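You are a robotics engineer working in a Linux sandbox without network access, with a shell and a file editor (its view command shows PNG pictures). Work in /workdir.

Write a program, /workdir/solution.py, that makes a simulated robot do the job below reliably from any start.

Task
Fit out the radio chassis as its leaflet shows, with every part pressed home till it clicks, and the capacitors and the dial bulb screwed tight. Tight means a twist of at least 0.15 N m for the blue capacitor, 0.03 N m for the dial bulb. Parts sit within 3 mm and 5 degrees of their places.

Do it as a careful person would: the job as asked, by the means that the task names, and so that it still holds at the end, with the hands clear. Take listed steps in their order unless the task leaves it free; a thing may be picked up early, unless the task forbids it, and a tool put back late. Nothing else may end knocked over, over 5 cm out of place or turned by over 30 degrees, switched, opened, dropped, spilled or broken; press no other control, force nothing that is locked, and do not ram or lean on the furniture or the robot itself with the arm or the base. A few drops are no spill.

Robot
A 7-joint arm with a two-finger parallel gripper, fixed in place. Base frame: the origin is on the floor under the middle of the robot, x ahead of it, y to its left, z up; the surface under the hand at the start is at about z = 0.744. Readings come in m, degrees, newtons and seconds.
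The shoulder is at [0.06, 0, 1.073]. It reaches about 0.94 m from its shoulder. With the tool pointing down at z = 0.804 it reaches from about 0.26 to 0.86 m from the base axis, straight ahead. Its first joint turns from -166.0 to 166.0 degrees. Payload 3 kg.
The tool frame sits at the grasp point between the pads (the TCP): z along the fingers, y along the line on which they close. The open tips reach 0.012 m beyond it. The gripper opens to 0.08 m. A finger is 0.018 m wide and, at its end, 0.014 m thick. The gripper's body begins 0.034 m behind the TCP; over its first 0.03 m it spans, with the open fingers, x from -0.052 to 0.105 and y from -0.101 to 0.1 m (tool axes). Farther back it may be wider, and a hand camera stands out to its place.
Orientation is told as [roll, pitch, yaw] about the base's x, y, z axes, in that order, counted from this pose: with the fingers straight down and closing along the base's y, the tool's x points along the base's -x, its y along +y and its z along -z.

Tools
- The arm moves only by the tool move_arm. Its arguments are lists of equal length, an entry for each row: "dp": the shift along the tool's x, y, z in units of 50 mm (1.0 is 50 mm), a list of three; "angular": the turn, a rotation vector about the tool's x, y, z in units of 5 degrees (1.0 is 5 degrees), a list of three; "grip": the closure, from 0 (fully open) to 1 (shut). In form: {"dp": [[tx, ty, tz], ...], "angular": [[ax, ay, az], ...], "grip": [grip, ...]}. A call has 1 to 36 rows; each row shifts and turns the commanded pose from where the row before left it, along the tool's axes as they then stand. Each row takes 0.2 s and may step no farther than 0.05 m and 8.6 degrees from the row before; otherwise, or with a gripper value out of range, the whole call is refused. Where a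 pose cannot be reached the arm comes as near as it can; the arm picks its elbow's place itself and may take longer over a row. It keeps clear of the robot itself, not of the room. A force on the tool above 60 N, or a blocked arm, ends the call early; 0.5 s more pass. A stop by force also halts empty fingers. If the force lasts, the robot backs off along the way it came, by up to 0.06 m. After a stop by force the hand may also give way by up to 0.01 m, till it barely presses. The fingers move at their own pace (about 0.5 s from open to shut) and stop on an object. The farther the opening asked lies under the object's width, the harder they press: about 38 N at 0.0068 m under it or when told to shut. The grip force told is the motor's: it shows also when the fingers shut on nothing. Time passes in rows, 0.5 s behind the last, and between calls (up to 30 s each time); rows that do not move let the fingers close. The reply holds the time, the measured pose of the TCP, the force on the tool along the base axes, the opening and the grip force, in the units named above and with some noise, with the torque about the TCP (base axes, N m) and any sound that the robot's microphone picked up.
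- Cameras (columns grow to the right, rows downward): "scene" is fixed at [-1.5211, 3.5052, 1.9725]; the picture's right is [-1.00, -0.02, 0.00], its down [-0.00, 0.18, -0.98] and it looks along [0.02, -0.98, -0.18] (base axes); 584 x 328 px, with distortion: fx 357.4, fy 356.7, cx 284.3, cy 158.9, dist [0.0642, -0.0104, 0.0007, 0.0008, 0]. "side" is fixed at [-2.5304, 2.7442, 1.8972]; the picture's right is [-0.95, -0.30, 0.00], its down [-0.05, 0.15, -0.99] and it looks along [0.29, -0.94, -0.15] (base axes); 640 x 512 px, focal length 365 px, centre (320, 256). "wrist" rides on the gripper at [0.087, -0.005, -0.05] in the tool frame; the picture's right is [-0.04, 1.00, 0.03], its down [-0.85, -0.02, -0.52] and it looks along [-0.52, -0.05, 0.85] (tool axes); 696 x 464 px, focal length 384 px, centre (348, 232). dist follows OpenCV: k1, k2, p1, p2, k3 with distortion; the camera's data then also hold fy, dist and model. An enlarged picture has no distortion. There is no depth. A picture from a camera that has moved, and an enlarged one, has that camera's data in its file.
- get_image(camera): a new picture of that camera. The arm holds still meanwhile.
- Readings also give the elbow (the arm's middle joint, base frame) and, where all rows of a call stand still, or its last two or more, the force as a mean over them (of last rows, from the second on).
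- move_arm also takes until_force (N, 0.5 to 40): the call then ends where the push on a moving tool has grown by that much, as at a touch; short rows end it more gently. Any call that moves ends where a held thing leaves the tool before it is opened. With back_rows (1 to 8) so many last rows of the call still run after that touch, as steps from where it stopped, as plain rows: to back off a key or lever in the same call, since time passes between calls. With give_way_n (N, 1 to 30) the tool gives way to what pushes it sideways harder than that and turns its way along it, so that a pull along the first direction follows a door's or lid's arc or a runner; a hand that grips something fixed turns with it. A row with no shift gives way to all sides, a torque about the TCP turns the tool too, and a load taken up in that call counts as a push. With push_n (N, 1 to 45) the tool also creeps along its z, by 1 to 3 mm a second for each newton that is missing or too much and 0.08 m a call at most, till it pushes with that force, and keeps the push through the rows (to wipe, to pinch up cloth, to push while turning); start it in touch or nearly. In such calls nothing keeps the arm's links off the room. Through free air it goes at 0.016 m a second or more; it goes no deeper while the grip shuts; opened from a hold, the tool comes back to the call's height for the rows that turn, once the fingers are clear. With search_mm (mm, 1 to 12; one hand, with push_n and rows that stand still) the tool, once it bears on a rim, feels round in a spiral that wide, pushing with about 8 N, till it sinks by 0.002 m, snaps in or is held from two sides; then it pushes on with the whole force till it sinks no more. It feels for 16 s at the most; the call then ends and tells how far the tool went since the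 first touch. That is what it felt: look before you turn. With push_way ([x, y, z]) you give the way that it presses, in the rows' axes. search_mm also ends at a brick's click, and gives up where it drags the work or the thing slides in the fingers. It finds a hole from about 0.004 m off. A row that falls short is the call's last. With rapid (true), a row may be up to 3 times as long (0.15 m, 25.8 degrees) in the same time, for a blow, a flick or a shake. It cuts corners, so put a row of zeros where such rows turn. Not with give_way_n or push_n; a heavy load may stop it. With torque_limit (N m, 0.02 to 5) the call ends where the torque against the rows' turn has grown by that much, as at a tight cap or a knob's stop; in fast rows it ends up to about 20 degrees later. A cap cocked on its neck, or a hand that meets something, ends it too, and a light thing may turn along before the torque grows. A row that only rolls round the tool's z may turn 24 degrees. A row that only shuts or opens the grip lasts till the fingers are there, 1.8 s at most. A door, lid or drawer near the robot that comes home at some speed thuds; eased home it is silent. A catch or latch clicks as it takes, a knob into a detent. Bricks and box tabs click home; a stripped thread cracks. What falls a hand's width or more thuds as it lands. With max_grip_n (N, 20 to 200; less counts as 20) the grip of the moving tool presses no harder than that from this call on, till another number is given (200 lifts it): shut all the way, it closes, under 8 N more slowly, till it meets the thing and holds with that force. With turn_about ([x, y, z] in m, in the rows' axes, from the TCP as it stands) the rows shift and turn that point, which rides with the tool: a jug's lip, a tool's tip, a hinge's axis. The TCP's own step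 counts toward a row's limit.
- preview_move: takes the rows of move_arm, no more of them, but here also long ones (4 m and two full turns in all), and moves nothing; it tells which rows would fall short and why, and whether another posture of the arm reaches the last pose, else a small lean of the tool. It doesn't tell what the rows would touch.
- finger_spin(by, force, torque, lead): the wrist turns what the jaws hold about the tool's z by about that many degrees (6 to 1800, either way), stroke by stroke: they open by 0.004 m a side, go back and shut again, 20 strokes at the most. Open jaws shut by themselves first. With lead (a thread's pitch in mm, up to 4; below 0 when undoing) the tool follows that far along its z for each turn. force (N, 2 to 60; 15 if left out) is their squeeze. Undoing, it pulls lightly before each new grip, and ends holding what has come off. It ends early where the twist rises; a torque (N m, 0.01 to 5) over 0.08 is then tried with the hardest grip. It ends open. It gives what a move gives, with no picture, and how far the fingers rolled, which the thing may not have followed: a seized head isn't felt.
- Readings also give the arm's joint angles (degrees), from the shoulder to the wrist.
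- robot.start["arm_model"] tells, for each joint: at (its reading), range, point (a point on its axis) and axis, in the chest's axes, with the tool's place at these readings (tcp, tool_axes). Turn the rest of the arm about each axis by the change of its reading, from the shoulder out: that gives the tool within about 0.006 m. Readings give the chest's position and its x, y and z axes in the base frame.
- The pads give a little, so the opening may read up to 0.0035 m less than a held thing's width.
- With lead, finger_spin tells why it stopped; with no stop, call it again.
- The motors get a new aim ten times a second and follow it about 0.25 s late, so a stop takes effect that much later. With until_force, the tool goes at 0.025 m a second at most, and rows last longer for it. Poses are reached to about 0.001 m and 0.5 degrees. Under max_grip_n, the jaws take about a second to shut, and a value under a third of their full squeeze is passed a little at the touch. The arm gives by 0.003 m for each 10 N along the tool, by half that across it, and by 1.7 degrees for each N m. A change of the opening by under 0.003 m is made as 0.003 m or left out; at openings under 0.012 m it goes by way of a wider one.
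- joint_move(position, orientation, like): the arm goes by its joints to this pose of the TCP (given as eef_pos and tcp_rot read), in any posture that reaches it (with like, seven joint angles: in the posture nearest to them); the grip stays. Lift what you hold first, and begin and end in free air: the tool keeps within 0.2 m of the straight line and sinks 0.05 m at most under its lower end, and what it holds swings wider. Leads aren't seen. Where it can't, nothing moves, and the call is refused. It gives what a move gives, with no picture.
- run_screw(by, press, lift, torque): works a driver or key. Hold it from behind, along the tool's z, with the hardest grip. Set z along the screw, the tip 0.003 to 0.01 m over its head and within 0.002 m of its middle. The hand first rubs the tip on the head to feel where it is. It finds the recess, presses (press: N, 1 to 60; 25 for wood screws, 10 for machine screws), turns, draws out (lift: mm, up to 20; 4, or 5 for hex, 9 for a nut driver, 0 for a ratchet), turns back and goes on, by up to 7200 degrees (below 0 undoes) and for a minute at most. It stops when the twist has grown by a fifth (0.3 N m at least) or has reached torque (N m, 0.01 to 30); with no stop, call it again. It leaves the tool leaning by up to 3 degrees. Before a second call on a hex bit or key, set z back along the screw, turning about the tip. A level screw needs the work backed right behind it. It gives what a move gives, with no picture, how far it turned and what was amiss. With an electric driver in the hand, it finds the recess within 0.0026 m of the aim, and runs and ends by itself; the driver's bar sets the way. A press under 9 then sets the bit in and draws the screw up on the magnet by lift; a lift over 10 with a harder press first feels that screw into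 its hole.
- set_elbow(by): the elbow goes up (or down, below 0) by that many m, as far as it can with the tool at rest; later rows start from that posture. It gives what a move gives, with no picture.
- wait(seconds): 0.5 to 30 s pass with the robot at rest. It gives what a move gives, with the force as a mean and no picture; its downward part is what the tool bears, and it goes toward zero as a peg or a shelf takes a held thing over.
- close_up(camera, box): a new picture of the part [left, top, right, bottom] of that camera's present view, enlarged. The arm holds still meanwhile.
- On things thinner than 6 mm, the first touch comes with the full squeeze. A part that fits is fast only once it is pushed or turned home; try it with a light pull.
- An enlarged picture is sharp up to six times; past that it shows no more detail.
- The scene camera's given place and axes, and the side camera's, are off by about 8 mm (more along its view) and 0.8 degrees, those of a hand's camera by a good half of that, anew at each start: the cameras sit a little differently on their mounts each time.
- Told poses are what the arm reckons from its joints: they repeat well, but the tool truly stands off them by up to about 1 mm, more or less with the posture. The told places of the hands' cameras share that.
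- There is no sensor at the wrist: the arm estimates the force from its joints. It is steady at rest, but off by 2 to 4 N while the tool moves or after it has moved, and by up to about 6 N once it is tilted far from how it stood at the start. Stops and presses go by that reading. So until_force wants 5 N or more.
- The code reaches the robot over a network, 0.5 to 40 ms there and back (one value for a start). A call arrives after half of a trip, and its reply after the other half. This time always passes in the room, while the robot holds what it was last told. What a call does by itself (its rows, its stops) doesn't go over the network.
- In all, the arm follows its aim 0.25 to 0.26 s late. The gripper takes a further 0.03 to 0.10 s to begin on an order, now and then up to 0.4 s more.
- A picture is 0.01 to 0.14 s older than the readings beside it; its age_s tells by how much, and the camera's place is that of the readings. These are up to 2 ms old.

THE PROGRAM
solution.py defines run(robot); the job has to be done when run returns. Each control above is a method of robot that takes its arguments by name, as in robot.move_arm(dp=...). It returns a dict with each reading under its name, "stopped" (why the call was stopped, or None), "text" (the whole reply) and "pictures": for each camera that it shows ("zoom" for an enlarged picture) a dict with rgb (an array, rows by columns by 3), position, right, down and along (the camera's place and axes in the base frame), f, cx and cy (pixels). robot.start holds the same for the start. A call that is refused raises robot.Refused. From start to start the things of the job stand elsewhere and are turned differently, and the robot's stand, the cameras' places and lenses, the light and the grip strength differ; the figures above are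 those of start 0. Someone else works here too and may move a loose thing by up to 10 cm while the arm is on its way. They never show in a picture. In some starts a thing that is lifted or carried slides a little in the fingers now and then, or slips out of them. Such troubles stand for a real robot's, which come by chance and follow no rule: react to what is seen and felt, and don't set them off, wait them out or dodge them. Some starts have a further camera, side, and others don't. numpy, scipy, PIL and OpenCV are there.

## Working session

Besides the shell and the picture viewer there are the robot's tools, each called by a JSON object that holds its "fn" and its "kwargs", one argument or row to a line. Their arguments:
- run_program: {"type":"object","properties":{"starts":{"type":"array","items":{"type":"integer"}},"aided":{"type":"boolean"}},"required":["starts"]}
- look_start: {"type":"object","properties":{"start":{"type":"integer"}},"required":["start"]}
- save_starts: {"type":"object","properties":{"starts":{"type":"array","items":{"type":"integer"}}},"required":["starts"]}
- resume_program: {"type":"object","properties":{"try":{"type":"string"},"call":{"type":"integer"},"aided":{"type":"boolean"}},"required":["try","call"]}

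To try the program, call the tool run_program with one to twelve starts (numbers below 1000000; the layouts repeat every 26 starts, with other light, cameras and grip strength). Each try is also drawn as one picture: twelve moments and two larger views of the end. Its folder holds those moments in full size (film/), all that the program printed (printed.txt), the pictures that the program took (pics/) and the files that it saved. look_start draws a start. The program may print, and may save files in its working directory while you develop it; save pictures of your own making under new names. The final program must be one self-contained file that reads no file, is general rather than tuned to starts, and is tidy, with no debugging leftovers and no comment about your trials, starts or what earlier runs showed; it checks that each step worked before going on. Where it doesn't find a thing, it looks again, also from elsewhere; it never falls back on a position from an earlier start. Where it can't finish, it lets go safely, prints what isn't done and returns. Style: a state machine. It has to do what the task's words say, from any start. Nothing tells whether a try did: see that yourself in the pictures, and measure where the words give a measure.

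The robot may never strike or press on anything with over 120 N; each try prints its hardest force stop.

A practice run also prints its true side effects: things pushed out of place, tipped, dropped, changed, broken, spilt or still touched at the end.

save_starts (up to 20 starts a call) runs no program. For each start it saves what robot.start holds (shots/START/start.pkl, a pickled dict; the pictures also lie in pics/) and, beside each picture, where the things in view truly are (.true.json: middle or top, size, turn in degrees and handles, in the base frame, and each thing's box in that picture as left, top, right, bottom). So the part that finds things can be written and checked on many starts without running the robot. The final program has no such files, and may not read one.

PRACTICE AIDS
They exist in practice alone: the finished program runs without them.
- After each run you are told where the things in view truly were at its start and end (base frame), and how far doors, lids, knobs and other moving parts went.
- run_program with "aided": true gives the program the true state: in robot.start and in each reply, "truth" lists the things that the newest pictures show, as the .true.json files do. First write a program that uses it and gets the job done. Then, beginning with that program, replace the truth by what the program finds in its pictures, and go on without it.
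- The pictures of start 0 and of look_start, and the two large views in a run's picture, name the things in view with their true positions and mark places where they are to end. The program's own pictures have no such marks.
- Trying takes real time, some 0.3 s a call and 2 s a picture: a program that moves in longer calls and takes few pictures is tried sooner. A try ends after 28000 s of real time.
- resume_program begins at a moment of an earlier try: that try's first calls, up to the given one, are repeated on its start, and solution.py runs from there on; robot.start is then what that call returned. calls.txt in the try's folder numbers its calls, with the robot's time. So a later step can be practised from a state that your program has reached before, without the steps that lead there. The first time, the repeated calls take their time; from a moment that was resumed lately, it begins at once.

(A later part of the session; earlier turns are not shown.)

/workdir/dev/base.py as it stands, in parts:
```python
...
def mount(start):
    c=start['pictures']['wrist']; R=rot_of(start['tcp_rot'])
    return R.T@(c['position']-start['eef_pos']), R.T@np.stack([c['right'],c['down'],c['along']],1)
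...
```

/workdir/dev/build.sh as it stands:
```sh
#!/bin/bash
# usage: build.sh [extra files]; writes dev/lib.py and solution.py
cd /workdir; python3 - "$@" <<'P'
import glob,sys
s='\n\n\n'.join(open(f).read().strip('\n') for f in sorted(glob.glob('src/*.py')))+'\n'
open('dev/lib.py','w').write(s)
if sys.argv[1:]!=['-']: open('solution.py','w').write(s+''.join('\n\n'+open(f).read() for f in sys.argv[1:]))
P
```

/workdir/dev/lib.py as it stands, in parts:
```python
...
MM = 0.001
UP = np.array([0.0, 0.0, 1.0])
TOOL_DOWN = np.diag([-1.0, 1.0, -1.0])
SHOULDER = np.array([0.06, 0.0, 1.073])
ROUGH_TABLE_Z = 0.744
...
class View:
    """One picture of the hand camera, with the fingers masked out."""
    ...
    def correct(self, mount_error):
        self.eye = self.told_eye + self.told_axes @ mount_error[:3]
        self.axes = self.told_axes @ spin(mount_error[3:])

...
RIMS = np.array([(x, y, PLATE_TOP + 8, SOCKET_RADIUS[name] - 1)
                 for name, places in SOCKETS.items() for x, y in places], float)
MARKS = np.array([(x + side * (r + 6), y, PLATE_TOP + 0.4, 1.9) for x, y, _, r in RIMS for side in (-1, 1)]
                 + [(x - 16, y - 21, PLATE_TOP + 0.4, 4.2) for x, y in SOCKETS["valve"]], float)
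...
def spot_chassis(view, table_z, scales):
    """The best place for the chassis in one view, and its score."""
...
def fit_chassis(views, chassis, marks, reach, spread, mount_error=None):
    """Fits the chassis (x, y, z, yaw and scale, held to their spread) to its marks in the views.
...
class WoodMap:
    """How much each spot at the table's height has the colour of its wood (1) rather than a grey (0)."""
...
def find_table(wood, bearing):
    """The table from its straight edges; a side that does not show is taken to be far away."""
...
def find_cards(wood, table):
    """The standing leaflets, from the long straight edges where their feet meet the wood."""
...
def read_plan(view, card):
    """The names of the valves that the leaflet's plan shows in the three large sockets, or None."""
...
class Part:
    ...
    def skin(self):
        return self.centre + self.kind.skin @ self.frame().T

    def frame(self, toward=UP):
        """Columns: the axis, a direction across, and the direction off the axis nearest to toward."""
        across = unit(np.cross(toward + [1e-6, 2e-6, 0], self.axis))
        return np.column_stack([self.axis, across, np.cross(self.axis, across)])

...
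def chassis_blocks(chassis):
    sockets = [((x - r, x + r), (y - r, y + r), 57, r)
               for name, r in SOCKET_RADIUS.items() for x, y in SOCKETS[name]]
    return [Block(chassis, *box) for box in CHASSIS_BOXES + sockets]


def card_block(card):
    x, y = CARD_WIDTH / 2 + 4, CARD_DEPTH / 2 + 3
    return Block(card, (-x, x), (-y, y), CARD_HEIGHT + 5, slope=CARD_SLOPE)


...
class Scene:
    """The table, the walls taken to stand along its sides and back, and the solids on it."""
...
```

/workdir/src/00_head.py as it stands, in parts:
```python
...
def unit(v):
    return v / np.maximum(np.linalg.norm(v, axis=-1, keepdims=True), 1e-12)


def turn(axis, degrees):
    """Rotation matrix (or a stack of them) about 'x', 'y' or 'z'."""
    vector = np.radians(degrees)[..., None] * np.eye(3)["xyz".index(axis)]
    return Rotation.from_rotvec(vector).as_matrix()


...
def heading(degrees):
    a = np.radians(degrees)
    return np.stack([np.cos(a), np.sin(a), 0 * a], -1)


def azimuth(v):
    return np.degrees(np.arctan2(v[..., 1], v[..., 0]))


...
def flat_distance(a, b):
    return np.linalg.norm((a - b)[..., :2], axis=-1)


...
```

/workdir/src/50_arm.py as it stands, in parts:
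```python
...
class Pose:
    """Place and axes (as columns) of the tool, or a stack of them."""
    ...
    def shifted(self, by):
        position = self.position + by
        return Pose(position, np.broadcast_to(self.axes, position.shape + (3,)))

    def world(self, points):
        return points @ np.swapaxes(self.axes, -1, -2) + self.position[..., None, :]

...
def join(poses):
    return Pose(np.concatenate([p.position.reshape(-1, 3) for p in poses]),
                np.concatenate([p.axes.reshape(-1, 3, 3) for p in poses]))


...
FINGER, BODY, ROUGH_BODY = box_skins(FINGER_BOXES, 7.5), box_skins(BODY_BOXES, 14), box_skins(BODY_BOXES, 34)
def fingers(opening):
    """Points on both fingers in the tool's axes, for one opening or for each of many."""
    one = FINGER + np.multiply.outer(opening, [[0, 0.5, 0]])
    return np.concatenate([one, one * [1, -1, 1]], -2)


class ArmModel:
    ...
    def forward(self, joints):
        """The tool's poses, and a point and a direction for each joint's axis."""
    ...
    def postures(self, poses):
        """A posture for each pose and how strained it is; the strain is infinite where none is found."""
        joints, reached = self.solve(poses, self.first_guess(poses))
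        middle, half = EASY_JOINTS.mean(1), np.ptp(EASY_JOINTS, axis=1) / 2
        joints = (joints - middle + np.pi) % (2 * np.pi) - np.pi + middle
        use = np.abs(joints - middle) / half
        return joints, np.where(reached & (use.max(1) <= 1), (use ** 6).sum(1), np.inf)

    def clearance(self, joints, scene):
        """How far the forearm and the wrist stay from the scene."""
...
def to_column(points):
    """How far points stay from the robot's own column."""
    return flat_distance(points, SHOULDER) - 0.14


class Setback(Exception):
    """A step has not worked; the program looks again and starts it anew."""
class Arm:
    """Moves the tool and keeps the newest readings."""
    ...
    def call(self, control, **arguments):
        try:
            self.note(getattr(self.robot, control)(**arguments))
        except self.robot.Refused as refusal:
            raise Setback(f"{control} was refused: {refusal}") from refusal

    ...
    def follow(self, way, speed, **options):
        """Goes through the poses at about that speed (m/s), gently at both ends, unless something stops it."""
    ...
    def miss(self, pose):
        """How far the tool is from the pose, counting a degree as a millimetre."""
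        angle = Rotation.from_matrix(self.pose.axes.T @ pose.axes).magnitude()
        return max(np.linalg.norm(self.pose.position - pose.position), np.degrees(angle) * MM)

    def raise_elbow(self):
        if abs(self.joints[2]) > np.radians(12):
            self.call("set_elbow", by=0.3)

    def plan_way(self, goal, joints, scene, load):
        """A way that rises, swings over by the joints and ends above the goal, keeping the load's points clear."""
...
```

```bash
cd /workdir && cat >> src/50_arm.py <<'P'

    def glide(self, way, speed):
        """A move through free air, which nothing should stop."""
        self.follow(way, speed)
        if self.stopped:
            raise Setback(self.stopped)

    def swing_over(self, goal, scene, held=None):
        """Brings the tool, with the part that it may hold, to a clear place straight above the goal."""
        joints, strain = self.model.postures(join([goal]))
        if np.isinf(strain[0]):
            raise Setback("the place is out of reach")
        load = np.concatenate([ROUGH_BODY, fingers(self.opening)] + ([held.skin()[::7]] if held else []))
        way, speed = self.plan_way(goal, joints[0], scene, load), 0.13 if held else 0.2
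        if self.miss(way[0]) > 5 * MM:
            self.glide(way[0], speed)
        if self.miss(way[-1]) > 2 * MM or self.miss(way[15]) > 2 * MM:
            self.glide(way, speed)
        self.raise_elbow()
        if self.miss(way[-1]) > 8 * MM:
            raise Setback("the arm fell short")


class Camera:
    """The camera on the hand."""

    def __init__(self, arm):
        self.arm, self.mount_error = arm, np.zeros(6)
        view = self.view(arm.robot.start["pictures"]["wrist"])
        self.mount = Pose((view.eye - arm.pose.position) @ arm.pose.axes,
                          Rotation.from_matrix(arm.pose.axes.T @ view.axes).as_matrix())

    def view(self, picture):
        return View(picture, self.arm.pose.position, self.arm.pose.axes, self.arm.width, self.mount_error)

    def shoot(self):
        self.arm.call("wait", seconds=0.5)
        return self.view(self.arm.robot.get_image(camera="wrist")["pictures"]["wrist"])

    def aimed(self, eyes, target, rolls, pitches):
        """Poses that show the target that many degrees above the middle, the picture's foot toward the roll."""
        along = unit(target - eyes)
        right = unit(np.cross(heading(rolls), along))
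        axes = np.stack([right, np.cross(along, right), along], -1) @ turn("x", -pitches) @ self.mount.axes.T
        return Pose(eyes - axes @ self.mount.position, axes)

    def look(self, scene, target, offset, rolls=range(0, 360, 15), pitches=(3, 15)):
        """A view of the target from as near that offset as the arm gets with ease; a list of one or none."""
        pull, lift, roll, pitch = np.array(list(product((0, 0.02, 0.05, 0.09, 0.15, 0.24), (0, 0.05, 0.11), rolls, pitches))).T
        inward = unit((scene.table.frame.world([0, 450, 0]) - target - offset) * [1, 1, 0])
        poses = self.aimed(target + offset + np.outer(pull, inward) + np.outer(lift, UP), target, roll, pitch)
        joints, strain = self.arm.model.postures(poses)
        points = poses.world(np.concatenate([ROUGH_BODY, fingers(self.arm.opening)[::4]]))
        gap = np.minimum.reduce([scene.clearance(points), to_column(points), scene.height(points) - 0.07]).min(1)
        gap = np.minimum(gap, self.arm.model.clearance(joints, scene))
        cost = strain + 30 * (pull + lift) + 0.6 * np.linalg.norm(joints - self.arm.joints, axis=1) + 0.01 * pitch
        cost[gap < 0.03] = np.inf
        if np.isinf(cost.min()):
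            return []
        pose = poses[np.argmin(cost)]
        self.arm.swing_over(pose, scene)
        if self.arm.miss(pose) > 0.01:
            self.arm.glide(pose, 0.15)
        return [self.shoot()]
P
cat > dev/q1.py <<'P'
import pickle
np.set_printoptions(suppress=True,linewidth=200,precision=3)
def run(robot):
    arm=Arm(robot); cam=Camera(arm); S=[]; T={}; tag=['find']
    gi=robot.get_image
    def shoot():
        arm.call('wait',seconds=0.5); d=gi(camera='wrist')
        S.append(dict(tag=tag[0],pic=d['pictures']['wrist'],p=arm.pose.position,rpy=Rotation.from_matrix(arm.pose.axes@TOOL_DOWN).as_euler('xyz',degrees=True),q=np.degrees(arm.joints),w=arm.width))
        for t in d.get('truth') or []: T[(t['name'],tuple(np.round(t['centre'],2)))]=t
        return cam.view(S[-1]['pic'])
    cam.shoot=shoot
    re=arm.raise_elbow
    def re2():
        q=np.degrees(arm.joints); p=arm.pose; re()
        if abs(q[2])>12: print('  elbow',tag[0],q.round(),np.degrees(arm.joints).round(),round(arm.miss(p),4),arm.stopped)
    arm.raise_elbow=re2
    def look(*a,**k):
        try: v=cam.look(scene,*a,**k)
        except Setback as e: print('setback',tag,e,np.degrees(arm.joints).round()); return []
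        if not v: print('no view',tag,a)
        return v
    try:
        high=arm.pose.shifted(UP*(1.22-arm.pose.position[2])); arm.glide(high,0.15); arm.raise_elbow(); F=[]
        for yaw in (0,70,-70):
            arm.glide(Pose(high.position,turn('z',yaw)@high.axes),0.2); F.append(cam.shoot())
        c,sc=max((spot_chassis(v,ROUGH_TABLE_Z,(0.95,)) for v in F),key=lambda f:f[1]); b=azimuth(c.origin); print('spot',sc)
        tag[0]='over'; O=[]
        for az in (-55,0,55):
            eye=0.33*heading(b)+1.33*UP; arm.glide(cam.aimed(eye,eye+0.5*heading(b+az)-UP,b+az,0.0),0.2); arm.raise_elbow(); O.append(cam.shoot())
        SP=[.02,.02,.01,.1,.03]
        c,_,n=fit_chassis(O,c,RIMS,0.02,SP)
        W=WoodMap(F+O,c); table=find_table(W,b); cards=find_cards(W,table)
        scene=Scene(table,chassis_blocks(c)+[card_block(k) for k in cards]); ahead=table.frame.yaw+90
        tag[0]='cal'; V=[]
        for roll,side,height in ((90,0.06,0.22),(0,0.1,0.2),(0,-0.06,0.3),(-80,0.06,0.22),(180,0.06,0.22)):
            V+=look(c.world([0,0,45]),height*UP-side*heading(b+roll),b+roll+np.arange(-30,31,10))
        tag[0]='grid'
        for i,y in enumerate(table.low[1]+np.array([0.58,0.43,0.28,0.13])):
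            for x in np.arange(table.high[0]-0.12-0.07*(i%2),-0.66,-0.16)[::(-1)**i]:
                p=table.frame.world([x/MM,y/MM,0])
                if flat_distance(p,SHOULDER)<0.98: V+=look(p,0.38*UP)
        e=np.zeros(6)
        for marks,reach in ((RIMS,.02),(MARKS,.003),(MARKS,.0015)): c,e,n=fit_chassis(V+O,c,marks,reach,SP,e)
        cam.mount_error=e; print('cal',n,c,e)
        for v in F: v.correct(e)
        W=WoodMap(F+O+V,c); table=find_table(W,b); cards=find_cards(W,table)
        scene=Scene(table,chassis_blocks(c)+[card_block(k) for k in cards])
        card=min(cards,key=lambda k:flat_distance(k.origin,c.origin)); tag[0]='leaf'
        for v in look(card.world([60,-40,100]),0.28*UP-0.22*heading(card.yaw+90),card.yaw+90+np.arange(-20,21,10)): print(read_plan(v,card))
        names=('dial bulb','white fuse','black aerial rod','red valve','gold valve','grey valve','blue capacitor','small glass valve','copper coil','screening can')
        P=[]
        for t in T.values():
            if t['name'] in names and all(np.linalg.norm(np.array(t['centre'])-u['centre'])>0.01 for u in P): P.append(t)
        for i,t in enumerate(sorted(P,key=lambda t:azimuth(np.array(t['centre'])))):
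            tag[0]='close'; n=len(S)
            for a in (0,120,240): look(np.array(t['centre']),0.21*UP+0.075*heading(t['yaw']+a))
            for x in S[n:]: x['target']=t['centre']
    finally:
        P=[]
        for t in T.values():
            if all(t['name']!=u['name'] or np.linalg.norm(np.array(t['centre'])-u['centre'])>0.01 for u in P): P.append(t)
        st={k:v for k,v in robot.start.items() if k!='pictures'}; st['pictures']={'wrist':robot.start['pictures']['wrist']}
        pickle.dump(dict(S=S,T=P,start=st,cal=(vars(c),cam.mount_error),table=(vars(table.frame),table.low,table.high),cards=[vars(k) for k in cards]),open('survey.pkl','wb')); print(len(S),'pictures')
P
dev/build.sh dev/q1.py; df -h /workdir | tail -1; du -sh runs
```

```text
/dev/vda        252G  2.5G   79G   4% /
440M	runs
```

{"fn": "run_program", "kwargs": {
  "starts": [0,2],
  "aided": true
}}

```text
start 0: the program ran to its end; ended at 336 s after 299 calls; force stops 0; side effects: none; picture: runs/019_start0/film.png
truly, at the start (base frame, m): radio chassis middle [0.62, -0.012, 0.793], turned -87.0 degrees; gold valve middle [0.763, 0.106, 0.76], turned -32.0 degrees; grey valve middle [0.785, 0.258, 0.76], turned -124.0 degrees; screening can middle [0.841, -0.391, 0.76], turned -166.0 degrees; screening can middle [0.796, -0.159, 0.76], turned 119.0 degrees; screening can middle [0.808, -0.281, 0.76], turned -112.0 degrees; blue capacitor middle [0.595, -0.441, 0.758], turned 78.0 degrees; blue capacitor middle [0.468, -0.083, 0.758], turned -139.0 degrees; dial bulb middle [0.439, -0.382, 0.751], turned 152.0 degrees; white fuse middle [0.664, -0.266, 0.772], turned 95.0 degrees; black aerial rod middle [0.715, -0.262, 0.772], turned 95.0 degrees; parts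 holder middle [0.613, -0.27, 0.759], turned -85.0 degrees
truly, at the end (base frame, m): radio chassis middle [0.62, -0.012, 0.793], turned -87.0 degrees; grey valve middle [0.785, 0.258, 0.76], turned -124.0 degrees; small glass valve middle [0.467, 0.314, 0.754], turned 96.0 degrees; small glass valve middle [0.542, 0.326, 0.754], turned 120.0 degrees; letter e block middle [0.472, 0.4, 0.756], turned -130.0 degrees; letter b block middle [0.603, 0.363, 0.756], turned -95.0 degrees; letter l block middle [0.5, 0.471, 0.756], turned -98.0 degrees; letter s block middle [0.575, 0.479, 0.756], turned -78.0 degrees; valve holder middle [0.624, 0.226, 0.752], turned -88.0 degrees; star block middle [0.663, 0.455, 0.756], turned -84.0 degrees; iron type frame middle [0.555, 0.606, 0.755], turned -85.0 degrees; spacing bar middle [0.689, 0.648, 0.753], turned -94.0 degrees; bookplate leaflet middle [0.843, 0.622, 0.883], turned -96.0 degrees
 80. -53.] [ 32.  17.  26. 103. -32.  80. -53.] 0.0004 
  elbow grid [ 41.  28.  30.  89. -44.  78. -69.] [ 54.  26.  13.  90. -36.  74. -73.] 0.0006 
  elbow grid [ 61.  21.  20.  98. -37.  72. -71.] [ 61.  21.  20.  98. -37.  72. -71.] 0.0005 
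  elbow grid [ 56.   7.  17. 115. -27.  76. -52.] [ 56.   7.  17. 115. -27.  76. -52.] 0.0002 
  elbow grid [ 25. -20. -15. 142. -18.  83. -28.] [ 25. -20. -15. 142. -18.  83. -28.] 0.0004 
  elbow grid [ 13. -12. -27. 134. -23.  81. -35.] [ 13. -12. -27. 134. -24.  81. -35.] 0.0002 
  elbow grid [  4.   2. -36. 122. -24.  74. -54.] [  4.   2. -36. 122. -24.  74. -53.] 0.0003 
cal 357 Placement(origin=array([ 0.62 , -0.012,  0.745]), yaw=np.float64(272.5302526729845), scale=np.float64(0.9413494754786267)) [ 0.     0.005  0.004 -0.005  0.006  0.009]
  elbow leaf [ 17.  21. -23.  93.  -0.  55. -31.] [ 17.  21. -23.  93.  -0.  55. -31.] 0.0006 
('grey valve', 'gold valve', 'red valve')
  elbow close [ -4.  19. -38. 126.   7.  47. -33.] [-23.  16. -19. 126.  -2.  47. -26.] 0.0006 
  elbow close [-13.  31. -12. 108. -44.  46. -67.] [-13.  31. -12. 108. -44.  46. -66.] 0.0003 
  elbow close [  6.  29. -13. 113. -59.  52. -52.] [  6.  29. -13. 113. -58.  52. -53.] 0.0003 
  elbow close [-11.  41.  18.  84. -24.  64. -76.] [-11.  41.  18.  84. -24.  64. -76.] 0.0009 
  elbow close [  6.  48.  13.  76. -47.  77. -92.] [  6.  48.  13.  76. -47.  77. -92.] 0.0003 
  elbow close [ -1.  48.  21.  72. -31.  73. -96.] [  4.  47.  13.  73. -25.  71. -99.] 0.0012 
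  elbow close [ 26.  -8.  12. 158. -21.  57.  11.] [ 26.  -8.  12. 158. -21.  57.  10.] 0.0004 
  elbow close [   7.   50.   22.   72.  -31.   60. -131.] [   8.   50.   21.   72.  -30.   60. -131.] 0.0004 
  elbow close [ 16.  14.  16. 122. -27.  60. -90.] [ 16.  14.  16. 122. -27.  60. -90.] 0.0003 
  elbow close [ 33.  18.  15. 128. -54.  69. -36.] [ 33.  18.  15. 128. -54.  69. -36.] 0.0002 
  elbow close [ 39.  27.  17. 118. -63.  65. -57.] [ 39.  27.  17. 118. -63.  65. -57.] 0.0002 
  elbow close [ 24.  18.  16. 123. -28.  44. -30.] [ 24.  18.  16. 123. -28.  44. -31.] 0.0003 
  elbow close [ 21.  32.  22. 101. -29.  68. -81.] [ 21.  32.  22. 101. -29.  68. -81.] 0.0003 
  elbow close [ 40.  29.  21. 114. -49.  77. -52.] [ 40.  29.  21. 114. -49.  77. -52.] 0.0002 
  elbow close [ 31.  11.  18. 134. -36.  46. -13.] [ 31.  11.  18. 134. -36.  46. -13.] 0.0001 
  elbow close [ 22.  27.  21. 107. -17.  71. -58.] [ 22.  27.  21. 107. -17.  71. -57.] 0.0002 
88 pictures

start 2: the program ran to its end; ended at 311 s after 270 calls; force stops 0; side effects: none; picture: runs/019_start2/film.png
truly, at the start (base frame, m): radio chassis middle [0.42, 0.546, 0.782], turned -48.0 degrees; red valve middle [0.26, 0.486, 0.748], turned -114.0 degrees; grey valve middle [0.201, 0.717, 0.782], turned -166.0 degrees; gold valve middle [0.084, 0.72, 0.748], turned -59.0 degrees; small glass valve middle [0.441, 0.748, 0.742], turned 46.0 degrees; small glass valve middle [0.123, 0.656, 0.742], turned 176.0 degrees; small glass valve middle [0.126, 0.749, 0.742], turned -30.0 degrees; screening can middle [0.402, 0.257, 0.748], turned 83.0 degrees; screening can middle [0.777, 0.309, 0.748], turned -117.0 degrees; screening can middle [0.618, 0.573, 0.748], turned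 141.0 degrees; copper coil middle [0.14, 0.507, 0.747], turned 161.0 degrees; copper coil middle [0.154, 0.787, 0.747], turned -75.0 degrees; blue capacitor middle [0.656, 0.23, 0.745], turned -19.0 degrees; blue capacitor middle [0.518, 0.386, 0.745], turned 52.0 degrees; dial bulb middle [0.367, 0.38, 0.738], turned -2.0 degrees; white fuse middle [0.672, 0.413, 0.76], turned 136.0 degrees
truly, at the end (base frame, m): radio chassis middle [0.42, 0.546, 0.782], turned -48.0 degrees; red valve middle [0.26, 0.486, 0.748], turned -114.0 degrees; grey valve middle [0.201, 0.717, 0.782], turned -166.0 degrees; gold valve middle [0.084, 0.72, 0.748], turned -59.0 degrees; small glass valve middle [0.123, 0.656, 0.742], turned 176.0 degrees; small glass valve middle [0.126, 0.749, 0.742], turned -30.0 degrees; copper coil middle [0.14, 0.507, 0.747], turned 161.0 degrees; copper coil middle [0.154, 0.787, 0.747], turned -75.0 degrees; letter l block middle [0.031, 0.827, 0.744], turned -34.0 degrees; letter e block middle [0.089, 0.805, 0.744], turned -51.0 degrees; valve holder middle [0.302, 0.758, 0.74], turned -52.0 degrees; red locking wedge middle [0.226, 0.93, 0.749], turned -91.0 degrees; star block middle [0.155, 0.983, 0.744], turned -48.0 degrees; iron type frame middle [-0.033, 1.034, 0.742], turned -40.0 degrees; spacing bar middle [0.1, 1.084, 0.74], turned -28.0 degrees
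  elbow find [ 70. -34.  14. 128.   8.  85.  81.] [ 70. -34.  14. 128.   8.  85.  81.] 0.0003 
spot 0.5464588403701782
  elbow grid [  59.   56.   23.   52.  -29.   42. -159.] [  67.   54.    7.   53.  -12.   39. -166.] 0.0005 
  elbow grid [  86.   24.  -13.   98.  -24.   36. -120.] [  86.   24.  -13.   98.  -24.   36. -120.] 0.0004 
  elbow grid [  83.   17.  -21.  110.  -27.   35. -113.] [  83.   17.  -21.  110.  -27.   35. -113.] 0.0005 
  elbow grid [  75.   14.  -26.  114.  -28.   35. -110.] [  75.   14.  -26.  114.  -29.   35. -110.] 0.0005 
  elbow grid [  68.   18.  -33.  110.  -24.   36. -111.] [  68.   18.  -33.  110.  -24.   36. -111.] 0.0003 
  elbow grid [ 71.   3. -38. 124. -38.  51. -80.] [ 71.   3. -38. 124. -38.  51. -80.] 0.0002 
  elbow grid [ 78.  -4. -27. 130. -42.  53. -76.] [ 78.  -4. -27. 130. -42.  53. -76.] 0.0004 
  elbow grid [ 84.  -2. -17. 128. -40.  53. -75.] [ 84.  -2. -17. 128. -40.  53. -75.] 0.0004 
  elbow grid [ 62.  -6. -21. 129. -27.  78. -40.] [ 62.  -6. -21. 129. -28.  78. -40.] 0.0002 
cal 352 Placement(origin=array([0.42 , 0.545, 0.731]), yaw=np.float64(312.0434118734738), scale=np.float64(0.9727726277066606)) [-0.001  0.003 -0.008 -0.002 -0.004 -0.004]
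  elbow leaf [ 65.  31. -16.  79.  -8.  52.  -7.] [ 65.  31. -16.  79.  -8.  52.  -8.] 0.0002 
('gold valve', 'grey valve', 'red valve')
  elbow close [ 40.  43. -15.  84. -11.  68. -77.] [ 40.  43. -15.  84. -10.  68. -77.] 0.0009 
  elbow close [ 58.  50. -23.  84. -30.  73. -54.] [ 52.  48. -14.  84. -36.  76. -50.] 0.0003 
  elbow close [ 37.  30. -13. 105. -10.  52. -28.] [ 37.  30. -13. 105. -10.  52. -28.] 0.0008 
  elbow close [  28.   54.   15.   64.  -26.   58. -133.] [  28.   54.   15.   64.  -26.   58. -133.] 0.0004 
  elbow close [  33.   56.   23.   64.  -29.   55. -137.] [  41.   54.    9.   65.  -16.   52. -142.] 0.0008 
  elbow close [  56.   62.   17.   54.  -29.   54. -135.] [  56.   62.   17.   54.  -29.   54. -135.] 0.0003 
  elbow close [  75.   46.   16.   73.  -35.   66. -112.] [  75.   46.   16.   73.  -35.   66. -112.] 0.0003 
  elbow close [  68.   53.   24.   69.  -30.   52. -129.] [  75.   51.   13.   70.  -19.   50. -133.] 0.0004 
83 pictures
```

```bash
cd /workdir && python3 - <<'P'
s=open('src/50_arm.py').read()
s=s.replace('''        if abs(self.joints[2]) > np.radians(12):
            self.call("set_elbow", by=0.3)
''','''        joints, strain = self.model.postures(join([self.pose]))
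        planned, present = self.model.forward(np.vstack([joints, self.joints]))[1][:, 3, 2]
        if np.isfinite(strain[0]) and planned > present + 0.015:
            self.call("set_elbow", by=float(planned - present))
''')
open('src/50_arm.py','w').write(s)
s=open('dev/q1.py').read()
s=s.replace("    arm.raise_elbow=re2\n","").replace("print('cal',n,c,e)","print('cal',n)").replace("; print('spot',sc)","")
open('dev/q1.py','w').write(s)
P
dev/build.sh dev/q1.py
```

```text
(no output)
```

{"fn": "run_program", "kwargs": {
  "starts": [27,29,30,31,32,33,34,35,37,39,18,19],
  "aided": true
}}

```text
start 27: the program ran to its end; ended at 421 s after 268 calls; force stops 0; side effects: none; picture: runs/020_start27/film.png
truly, at the start (base frame, m): radio chassis middle [0.648, 0.054, 0.794], turned -73.0 degrees; red valve middle [0.771, 0.373, 0.761], turned -130.0 degrees; grey valve middle [0.504, 0.276, 0.761], turned -106.0 degrees; small glass valve middle [0.47, 0.177, 0.755], turned -34.0 degrees; small glass valve middle [0.553, 0.425, 0.755], turned -1.0 degrees; small glass valve middle [0.476, 0.129, 0.755], turned -20.0 degrees; copper coil middle [0.315, 0.233, 0.76], turned -84.0 degrees; copper coil middle [0.655, 0.274, 0.783], turned 139.0 degrees; letter e block middle [0.457, 0.471, 0.757], turned -120.0 degrees; letter b block middle [0.573, 0.476, 0.758], turned -79.0 degrees; letter l block middle [0.476, 0.556, 0.758], turned -37.0 degrees; valve holder middle [0.654, 0.302, 0.753], turned -94.0 degrees; letter s block middle [0.574, 0.538, 0.757], turned -103.0 degrees; red locking wedge middle [0.689, 0.441, 0.764], turned -103.0 degrees
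truly, at the end (base frame, m): radio chassis middle [0.648, 0.054, 0.794], turned -73.0 degrees; red valve middle [0.771, 0.373, 0.761], turned -130.0 degrees; grey valve middle [0.504, 0.276, 0.761], turned -106.0 degrees; small glass valve middle [0.553, 0.425, 0.755], turned -1.0 degrees; copper coil middle [0.655, 0.274, 0.783], turned 139.0 degrees; letter b block middle [0.573, 0.476, 0.758], turned -79.0 degrees; letter e block middle [0.457, 0.471, 0.757], turned -120.0 degrees; letter s block middle [0.574, 0.538, 0.757], turned -103.0 degrees; letter l block middle [0.476, 0.556, 0.758], turned -37.0 degrees; red locking wedge middle [0.689, 0.441, 0.764], turned -103.0 degrees; star block middle [0.656, 0.548, 0.758], turned -107.0 degrees; valve holder middle [0.654, 0.302, 0.753], turned -94.0 degrees; iron type frame middle [0.472, 0.695, 0.756], turned -94.0 degrees; spacing bar middle [0.678, 0.729, 0.754], turned -61.0 degrees; bookplate leaflet middle [0.837, 0.727, 0.878], turned -82.0 degrees
cal 371
('gold valve', 'grey valve', 'red valve')
88 pictures

start 29: the program did not end by itself; ended at 137 s after 115 calls; force stops 0; side effects: none; picture: runs/020_start29/film.png
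truly, at the start (base frame, m): radio chassis middle [0.504, 0.47, 0.781], turned -52.0 degrees; grey valve middle [0.197, 0.569, 0.747], turned 131.0 degrees; screening can middle [0.699, 0.137, 0.747], turned -61.0 degrees; screening can middle [0.542, 0.131, 0.747], turned -74.0 degrees; copper coil middle [0.279, 0.654, 0.77], turned -111.0 degrees; copper coil middle [0.219, 0.718, 0.746], turned 40.0 degrees; blue capacitor middle [0.747, 0.192, 0.744], turned 146.0 degrees; blue capacitor middle [0.493, 0.211, 0.744], turned 130.0 degrees; dial bulb middle [0.849, 0.274, 0.737], turned -87.0 degrees; white fuse middle [0.727, 0.344, 0.759], turned 139.0 degrees; black aerial rod middle [0.761, 0.384, 0.759], turned 139.0 degrees; parts holder middle [0.693, 0.304, 0.746], turned -41.0 degrees
truly, at the end (base frame, m): radio chassis middle [0.504, 0.47, 0.781], turned -52.0 degrees; grey valve middle [0.197, 0.569, 0.747], turned 131.0 degrees; small glass valve middle [0.406, 0.332, 0.741], turned 162.0 degrees; screening can middle [0.699, 0.137, 0.747], turned -61.0 degrees; screening can middle [0.542, 0.131, 0.747], turned -74.0 degrees; copper coil middle [0.279, 0.654, 0.77], turned -111.0 degrees; copper coil middle [0.219, 0.718, 0.746], turned 40.0 degrees; blue capacitor middle [0.747, 0.192, 0.744], turned 146.0 degrees; blue capacitor middle [0.493, 0.211, 0.744], turned 130.0 degrees; dial bulb middle [0.849, 0.274, 0.737], turned -87.0 degrees; parts holder middle [0.693, 0.304, 0.746], turned -41.0 degrees
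cal 347

start 30: the program did not end by itself; ended at 123 s after 108 calls; force stops 0; side effects: none; picture: runs/020_start30/film.png
truly, at the start (base frame, m): radio chassis middle [0.499, -0.413, 0.781], turned 51.0 degrees; red valve middle [0.35, -0.171, 0.747], turned 151.0 degrees; gold valve middle [0.702, -0.231, 0.781], turned 92.0 degrees; grey valve middle [0.367, -0.279, 0.747], turned 150.0 degrees; small glass valve middle [0.59, -0.029, 0.741], turned -27.0 degrees; small glass valve middle [0.535, -0.043, 0.741], turned 118.0 degrees; screening can middle [0.307, -0.282, 0.747], turned 110.0 degrees; copper coil middle [0.386, -0.109, 0.746], turned 23.0 degrees; copper coil middle [0.622, -0.241, 0.77], turned 133.0 degrees; valve holder middle [0.638, -0.216, 0.738], turned -130.0 degrees
truly, at the end (base frame, m): radio chassis middle [0.499, -0.413, 0.781], turned 51.0 degrees; red valve middle [0.35, -0.171, 0.747], turned 151.0 degrees; gold valve middle [0.702, -0.231, 0.781], turned 92.0 degrees; grey valve middle [0.367, -0.279, 0.747], turned 150.0 degrees; small glass valve middle [0.287, -0.191, 0.741], turned 170.0 degrees; small glass valve middle [0.59, -0.029, 0.741], turned -27.0 degrees; small glass valve middle [0.535, -0.043, 0.741], turned 118.0 degrees; screening can middle [0.307, -0.282, 0.747], turned 110.0 degrees; copper coil middle [0.386, -0.109, 0.746], turned 23.0 degrees; copper coil middle [0.622, -0.241, 0.77], turned 133.0 degrees; letter e block middle [0.64, -0.008, 0.743], turned -129.0 degrees; valve holder middle [0.638, -0.216, 0.738], turned -130.0 degrees

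start 31: the program ran to its end; ended at 376 s after 253 calls; force stops 0; side effects: none; picture: runs/020_start31/film.png
truly, at the start (base frame, m): radio chassis middle [0.415, 0.207, 0.787], turned 6.0 degrees; red valve middle [0.533, 0.4, 0.787], turned -73.0 degrees; grey valve middle [0.367, 0.499, 0.752], turned -130.0 degrees; gold valve middle [0.541, 0.531, 0.753], turned 4.0 degrees; small glass valve middle [0.412, 0.527, 0.746], turned -87.0 degrees; small glass valve middle [0.65, 0.584, 0.746], turned -27.0 degrees; small glass valve middle [0.721, 0.34, 0.746], turned -92.0 degrees; screening can middle [0.68, 0.106, 0.752], turned 95.0 degrees; screening can middle [0.401, 0.069, 0.752], turned -170.0 degrees; copper coil middle [0.432, 0.363, 0.752], turned -150.0 degrees; copper coil middle [0.65, 0.18, 0.752], turned 9.0 degrees; blue capacitor middle [0.879, -0.058, 0.75], turned -3.0 degrees; blue capacitor middle [0.602, 0.065, 0.75], turned -39.0 degrees; black aerial rod middle [0.719, -0.039, 0.765], turned 104.0 degrees; valve holder middle [0.58, 0.436, 0.744], turned -83.0 degrees; letter e block middle [0.421, 0.619, 0.747], turned -86.0 degrees
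truly, at the end (base frame, m): radio chassis middle [0.415, 0.207, 0.787], turned 6.0 degrees; grey valve middle [0.367, 0.499, 0.752], turned -130.0 degrees; gold valve middle [0.541, 0.531, 0.753], turned 4.0 degrees; small glass valve middle [0.412, 0.527, 0.746], turned -87.0 degrees; copper coil middle [0.432, 0.363, 0.752], turned -150.0 degrees; letter e block middle [0.421, 0.619, 0.747], turned -86.0 degrees; letter l block middle [0.409, 0.682, 0.748], turned -119.0 degrees; letter b block middle [0.488, 0.612, 0.747], turned -88.0 degrees; letter s block middle [0.478, 0.673, 0.747], turned -103.0 degrees; red locking wedge middle [0.589, 0.597, 0.755], turned -82.0 degrees; valve holder middle [0.58, 0.436, 0.744], turned -83.0 degrees; iron type frame middle [0.436, 0.841, 0.747], turned -43.0 degrees
cal 328
('gold valve', 'grey valve', 'red valve')
84 pictures

start 32: the program ran to its end; ended at 396 s after 266 calls; force stops 0; side effects: none; picture: runs/020_start32/film.png
truly, at the start (base frame, m): radio chassis middle [0.627, 0.053, 0.794], turned -79.0 degrees; grey valve middle [0.757, 0.173, 0.76], turned -143.0 degrees; screening can middle [0.44, -0.022, 0.76], turned 24.0 degrees; screening can middle [0.435, 0.075, 0.76], turned -142.0 degrees; screening can middle [0.642, -0.325, 0.76], turned 10.0 degrees; blue capacitor middle [0.808, -0.247, 0.758], turned -79.0 degrees; blue capacitor middle [0.527, -0.248, 0.758], turned -152.0 degrees; dial bulb middle [0.507, -0.122, 0.751], turned 65.0 degrees; white fuse middle [0.755, -0.162, 0.772], turned 102.0 degrees; black aerial rod middle [0.805, -0.152, 0.772], turned 102.0 degrees
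truly, at the end (base frame, m): radio chassis middle [0.627, 0.053, 0.794], turned -79.0 degrees; red valve middle [0.428, 0.386, 0.76], turned -85.0 degrees; gold valve middle [0.726, 0.235, 0.76], turned 25.0 degrees; small glass valve middle [0.507, 0.401, 0.754], turned 60.0 degrees; small glass valve middle [0.605, 0.342, 0.781], turned -160.0 degrees; small glass valve middle [0.697, 0.414, 0.754], turned 158.0 degrees; screening can middle [0.44, -0.022, 0.76], turned 24.0 degrees; screening can middle [0.435, 0.075, 0.76], turned -142.0 degrees; copper coil middle [0.377, 0.14, 0.76], turned -3.0 degrees; copper coil middle [0.456, 0.19, 0.76], turned 180.0 degrees; letter e block middle [0.45, 0.457, 0.756], turned -46.0 degrees; letter l block middle [0.425, 0.52, 0.757], turned -66.0 degrees; letter b block middle [0.56, 0.464, 0.757], turned -71.0 degrees; letter s block middle [0.569, 0.535, 0.756], turned -127.0 degrees; red locking wedge middle [0.621, 0.458, 0.763], turned -80.0 degrees; valve holder middle [0.606, 0.313, 0.752], turned -80.0 degrees
cal 397
('grey valve', 'gold valve', 'red valve')
88 pictures

start 33: the program ran to its end; ended at 437 s after 267 calls; force stops 0; side effects: none; picture: runs/020_start33/film.png
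truly, at the start (base frame, m): radio chassis middle [0.644, -0.126, 0.795], turned 80.0 degrees; red valve middle [0.506, 0.17, 0.762], turned 172.0 degrees; gold valve middle [0.824, 0.038, 0.762], turned -128.0 degrees; grey valve middle [0.566, 0.18, 0.762], turned 98.0 degrees; small glass valve middle [0.585, 0.259, 0.756], turned 82.0 degrees; small glass valve middle [0.532, 0.043, 0.756], turned 47.0 degrees; small glass valve middle [0.52, 0.105, 0.756], turned -49.0 degrees; screening can middle [0.737, -0.492, 0.762], turned -149.0 degrees; copper coil middle [0.537, 0.269, 0.761], turned 142.0 degrees; copper coil middle [0.502, -0.101, 0.761], turned 167.0 degrees; blue capacitor middle [0.783, -0.274, 0.76], turned -151.0 degrees; white fuse middle [0.672, -0.377, 0.774], turned 90.0 degrees; black aerial rod middle [0.722, -0.377, 0.774], turned 90.0 degrees; valve holder middle [0.708, 0.139, 0.754], turned -99.0 degrees
truly, at the end (base frame, m): radio chassis middle [0.644, -0.126, 0.795], turned 80.0 degrees; red valve middle [0.506, 0.17, 0.762], turned 172.0 degrees; grey valve middle [0.566, 0.18, 0.762], turned 98.0 degrees; small glass valve middle [0.585, 0.259, 0.756], turned 82.0 degrees; small glass valve middle [0.52, 0.105, 0.756], turned -49.0 degrees; copper coil middle [0.537, 0.269, 0.761], turned 142.0 degrees; letter l block middle [0.606, 0.38, 0.758], turned -62.0 degrees; letter e block middle [0.642, 0.313, 0.757], turned -130.0 degrees; letter b block middle [0.692, 0.262, 0.757], turned -121.0 degrees; valve holder middle [0.708, 0.139, 0.754], turned -99.0 degrees; iron type frame middle [0.668, 0.559, 0.756], turned -74.0 degrees
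cal 339
('grey valve', 'gold valve', 'red valve')
88 pictures

start 34: the program did not end by itself; ended at 158 s after 125 calls; force stops 0; side effects: none; picture: runs/020_start34/film.png
truly, at the start (base frame, m): radio chassis middle [0.587, -0.012, 0.783], turned -90.0 degrees; red valve middle [0.676, 0.419, 0.75], turned -30.0 degrees; grey valve middle [0.599, 0.327, 0.783], turned -41.0 degrees; gold valve middle [0.551, 0.233, 0.75], turned -35.0 degrees; small glass valve middle [0.454, 0.103, 0.744], turned 83.0 degrees; small glass valve middle [0.759, 0.138, 0.744], turned 146.0 degrees; screening can middle [0.461, -0.139, 0.75], turned -91.0 degrees; screening can middle [0.417, -0.046, 0.75], turned -23.0 degrees; copper coil middle [0.651, 0.326, 0.772], turned -117.0 degrees; copper coil middle [0.44, 0.243, 0.75], turned -138.0 degrees; blue capacitor middle [0.743, -0.097, 0.748], turned 176.0 degrees; dial bulb middle [0.676, -0.343, 0.741], turned -131.0 degrees; white fuse middle [0.687, -0.251, 0.762], turned 89.0 degrees; black aerial rod middle [0.738, -0.251, 0.762], turned 89.0 degrees; letter e block middle [0.463, 0.422, 0.746], turned -101.0 degrees; letter b block middle [0.593, 0.411, 0.747], turned -80.0 degrees
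truly, at the end (base frame, m): radio chassis middle [0.587, -0.012, 0.783], turned -90.0 degrees; red valve middle [0.676, 0.419, 0.75], turned -30.0 degrees; grey valve middle [0.599, 0.327, 0.783], turned -41.0 degrees; screening can middle [0.576, -0.379, 0.75], turned 4.0 degrees; screening can middle [0.461, -0.139, 0.75], turned -91.0 degrees; screening can middle [0.417, -0.046, 0.75], turned -23.0 degrees; copper coil middle [0.651, 0.326, 0.772], turned -117.0 degrees; copper coil middle [0.44, 0.243, 0.75], turned -138.0 degrees; blue capacitor middle [0.46, -0.316, 0.748], turned -48.0 degrees; dial bulb middle [0.676, -0.343, 0.741], turned -131.0 degrees; parts holder middle [0.636, -0.25, 0.749], turned -91.0 degrees
cal 337
('gold valve', 'grey valve', 'red valve')

start 35: the program ran to its end; ended at 410 s after 269 calls; force stops 0; side effects: none; picture: runs/020_start35/film.png
truly, at the start (base frame, m): radio chassis middle [0.621, 0.061, 0.794], turned -80.0 degrees; red valve middle [0.459, 0.147, 0.76], turned 128.0 degrees; grey valve middle [0.731, 0.426, 0.761], turned 24.0 degrees; gold valve middle [0.49, 0.391, 0.76], turned 43.0 degrees; small glass valve middle [0.771, 0.172, 0.755], turned -178.0 degrees; small glass valve middle [0.773, 0.341, 0.755], turned 146.0 degrees; small glass valve middle [0.727, 0.222, 0.755], turned -120.0 degrees; copper coil middle [0.794, 0.042, 0.76], turned -104.0 degrees; copper coil middle [0.477, 0.289, 0.783], turned 51.0 degrees; blue capacitor middle [0.426, 0.05, 0.758], turned -147.0 degrees; blue capacitor middle [0.454, -0.023, 0.758], turned 136.0 degrees; white fuse middle [0.746, -0.178, 0.772], turned 91.0 degrees; black aerial rod middle [0.797, -0.177, 0.772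], turned 91.0 degrees; valve holder middle [0.482, 0.317, 0.753], turned -108.0 degrees; letter e block middle [0.491, 0.467, 0.756], turned -64.0 degrees; red locking wedge middle [0.626, 0.392, 0.764], turned -39.0 degrees
truly, at the end (base frame, m): radio chassis middle [0.621, 0.061, 0.794], turned -80.0 degrees; grey valve middle [0.731, 0.426, 0.761], turned 24.0 degrees; gold valve middle [0.49, 0.391, 0.76], turned 43.0 degrees; copper coil middle [0.477, 0.289, 0.783], turned 51.0 degrees; letter e block middle [0.491, 0.467, 0.756], turned -64.0 degrees; valve holder middle [0.482, 0.317, 0.753], turned -108.0 degrees; letter b block middle [0.569, 0.464, 0.757], turned -60.0 degrees; letter l block middle [0.455, 0.502, 0.757], turned -67.0 degrees; red locking wedge middle [0.626, 0.392, 0.764], turned -39.0 degrees; letter s block middle [0.507, 0.552, 0.757], turned -42.0 degrees; star block middle [0.653, 0.554, 0.758], turned -46.0 degrees; iron type frame middle [0.518, 0.701, 0.755], turned -84.0 degrees; spacing bar middle [0.66, 0.704, 0.753], turned -80.0 degrees; bookplate leaflet middle [0.803, 0.706, 0.871], turned -70.0 degrees
cal 381
('gold valve', 'grey valve', 'red valve')
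88 pictures

start 37: the program ran to its end; ended at 401 s after 261 calls; force stops 0; side effects: none; picture: runs/020_start37/film.png
truly, at the start (base frame, m): radio chassis middle [0.589, 0.195, 0.789], turned -79.0 degrees; red valve middle [0.392, 0.365, 0.754], turned -149.0 degrees; grey valve middle [0.64, 0.587, 0.754], turned -140.0 degrees; gold valve middle [0.439, 0.503, 0.754], turned -77.0 degrees; small glass valve middle [0.393, 0.436, 0.748], turned -41.0 degrees; small glass valve middle [0.429, 0.29, 0.748], turned -152.0 degrees; screening can middle [0.423, 0.15, 0.754], turned 87.0 degrees; screening can middle [0.369, 0.103, 0.754], turned 113.0 degrees; screening can middle [0.486, -0.006, 0.754], turned 123.0 degrees; copper coil middle [0.532, 0.562, 0.753], turned 73.0 degrees; copper coil middle [0.741, 0.228, 0.753], turned -135.0 degrees; blue capacitor middle [0.758, -0.128, 0.751], turned -53.0 degrees; blue capacitor middle [0.745, 0.147, 0.751], turned -31.0 degrees; letter e block middle [0.381, 0.564, 0.748], turned -47.0 degrees; valve holder middle [0.552, 0.434, 0.745], turned -80.0 degrees
truly, at the end (base frame, m): radio chassis middle [0.589, 0.195, 0.789], turned -79.0 degrees; red valve middle [0.392, 0.365, 0.754], turned -149.0 degrees; grey valve middle [0.64, 0.587, 0.754], turned -140.0 degrees; gold valve middle [0.439, 0.503, 0.754], turned -77.0 degrees; small glass valve middle [0.393, 0.436, 0.748], turned -41.0 degrees; small glass valve middle [0.429, 0.29, 0.748], turned -152.0 degrees; screening can middle [0.423, 0.15, 0.754], turned 87.0 degrees; copper coil middle [0.532, 0.562, 0.753], turned 73.0 degrees; letter e block middle [0.381, 0.564, 0.748], turned -47.0 degrees; letter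 l block middle [0.405, 0.649, 0.75], turned -97.0 degrees; letter b block middle [0.474, 0.6, 0.749], turned -105.0 degrees; letter s block middle [0.497, 0.678, 0.749], turned -62.0 degrees; red locking wedge middle [0.573, 0.597, 0.756], turned -77.0 degrees; valve holder middle [0.552, 0.434, 0.745], turned -80.0 degrees; star block middle [0.566, 0.712, 0.749], turned -78.0 degrees; iron type frame middle [0.415, 0.849, 0.748], turned -71.0 degrees
cal 365
('gold valve', 'grey valve', 'red valve')
85 pictures

start 39: the simulator could not run this start; take another

start 18: the simulator could not run this start; take another

start 19: the program ran to its end; ended at 391 s after 254 calls; force stops 0; side effects: none; picture: runs/020_start19/film.png
truly, at the start (base frame, m): radio chassis middle [0.647, 0.164, 0.79], turned -91.0 degrees; red valve middle [0.505, 0.351, 0.783], turned 10.0 degrees; gold valve middle [0.474, 0.399, 0.756], turned -103.0 degrees; grey valve middle [0.715, 0.539, 0.756], turned 154.0 degrees; small glass valve middle [0.545, 0.381, 0.777], turned 12.0 degrees; small glass valve middle [0.447, 0.214, 0.751], turned 38.0 degrees; small glass valve middle [0.487, 0.225, 0.751], turned -56.0 degrees; screening can middle [0.395, -0.006, 0.756], turned 46.0 degrees; screening can middle [0.466, 0.109, 0.756], turned -27.0 degrees; copper coil middle [0.602, 0.518, 0.756], turned -28.0 degrees; copper coil middle [0.368, 0.37, 0.756], turned 180.0 degrees; blue capacitor middle [0.791, 0.218, 0.754], turned -121.0 degrees; blue capacitor middle [0.658, -0.242, 0.754], turned -145.0 degrees; white fuse middle [0.763, -0.115, 0.768], turned 87.0 degrees; black aerial rod middle [0.814, -0.117, 0.769], turned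 87.0 degrees; letter l block middle [0.443, 0.627, 0.752], turned -67.0 degrees
truly, at the end (base frame, m): radio chassis middle [0.647, 0.164, 0.79], turned -91.0 degrees; red valve middle [0.505, 0.351, 0.783], turned 10.0 degrees; gold valve middle [0.474, 0.399, 0.756], turned -103.0 degrees; grey valve middle [0.715, 0.539, 0.756], turned 154.0 degrees; small glass valve middle [0.545, 0.381, 0.777], turned 12.0 degrees; small glass valve middle [0.447, 0.214, 0.751], turned 38.0 degrees; small glass valve middle [0.487, 0.225, 0.751], turned -56.0 degrees; screening can middle [0.395, -0.006, 0.756], turned 46.0 degrees; screening can middle [0.466, 0.109, 0.756], turned -27.0 degrees; copper coil middle [0.602, 0.518, 0.756], turned -28.0 degrees; copper coil middle [0.368, 0.37, 0.756], turned 180.0 degrees; blue capacitor middle [0.791, 0.218, 0.754], turned -121.0 degrees; blue capacitor middle [0.658, -0.242, 0.754], turned -145.0 degrees; letter e block middle [0.521, 0.542, 0.753], turned -68.0 degrees; letter l block middle [0.443, 0.627, 0.752], turned -67.0 degrees; letter b block middle [0.583, 0.598, 0.752], turned -89.0 degrees
cal 389
('grey valve', 'gold valve', 'red valve')
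84 pictures
```

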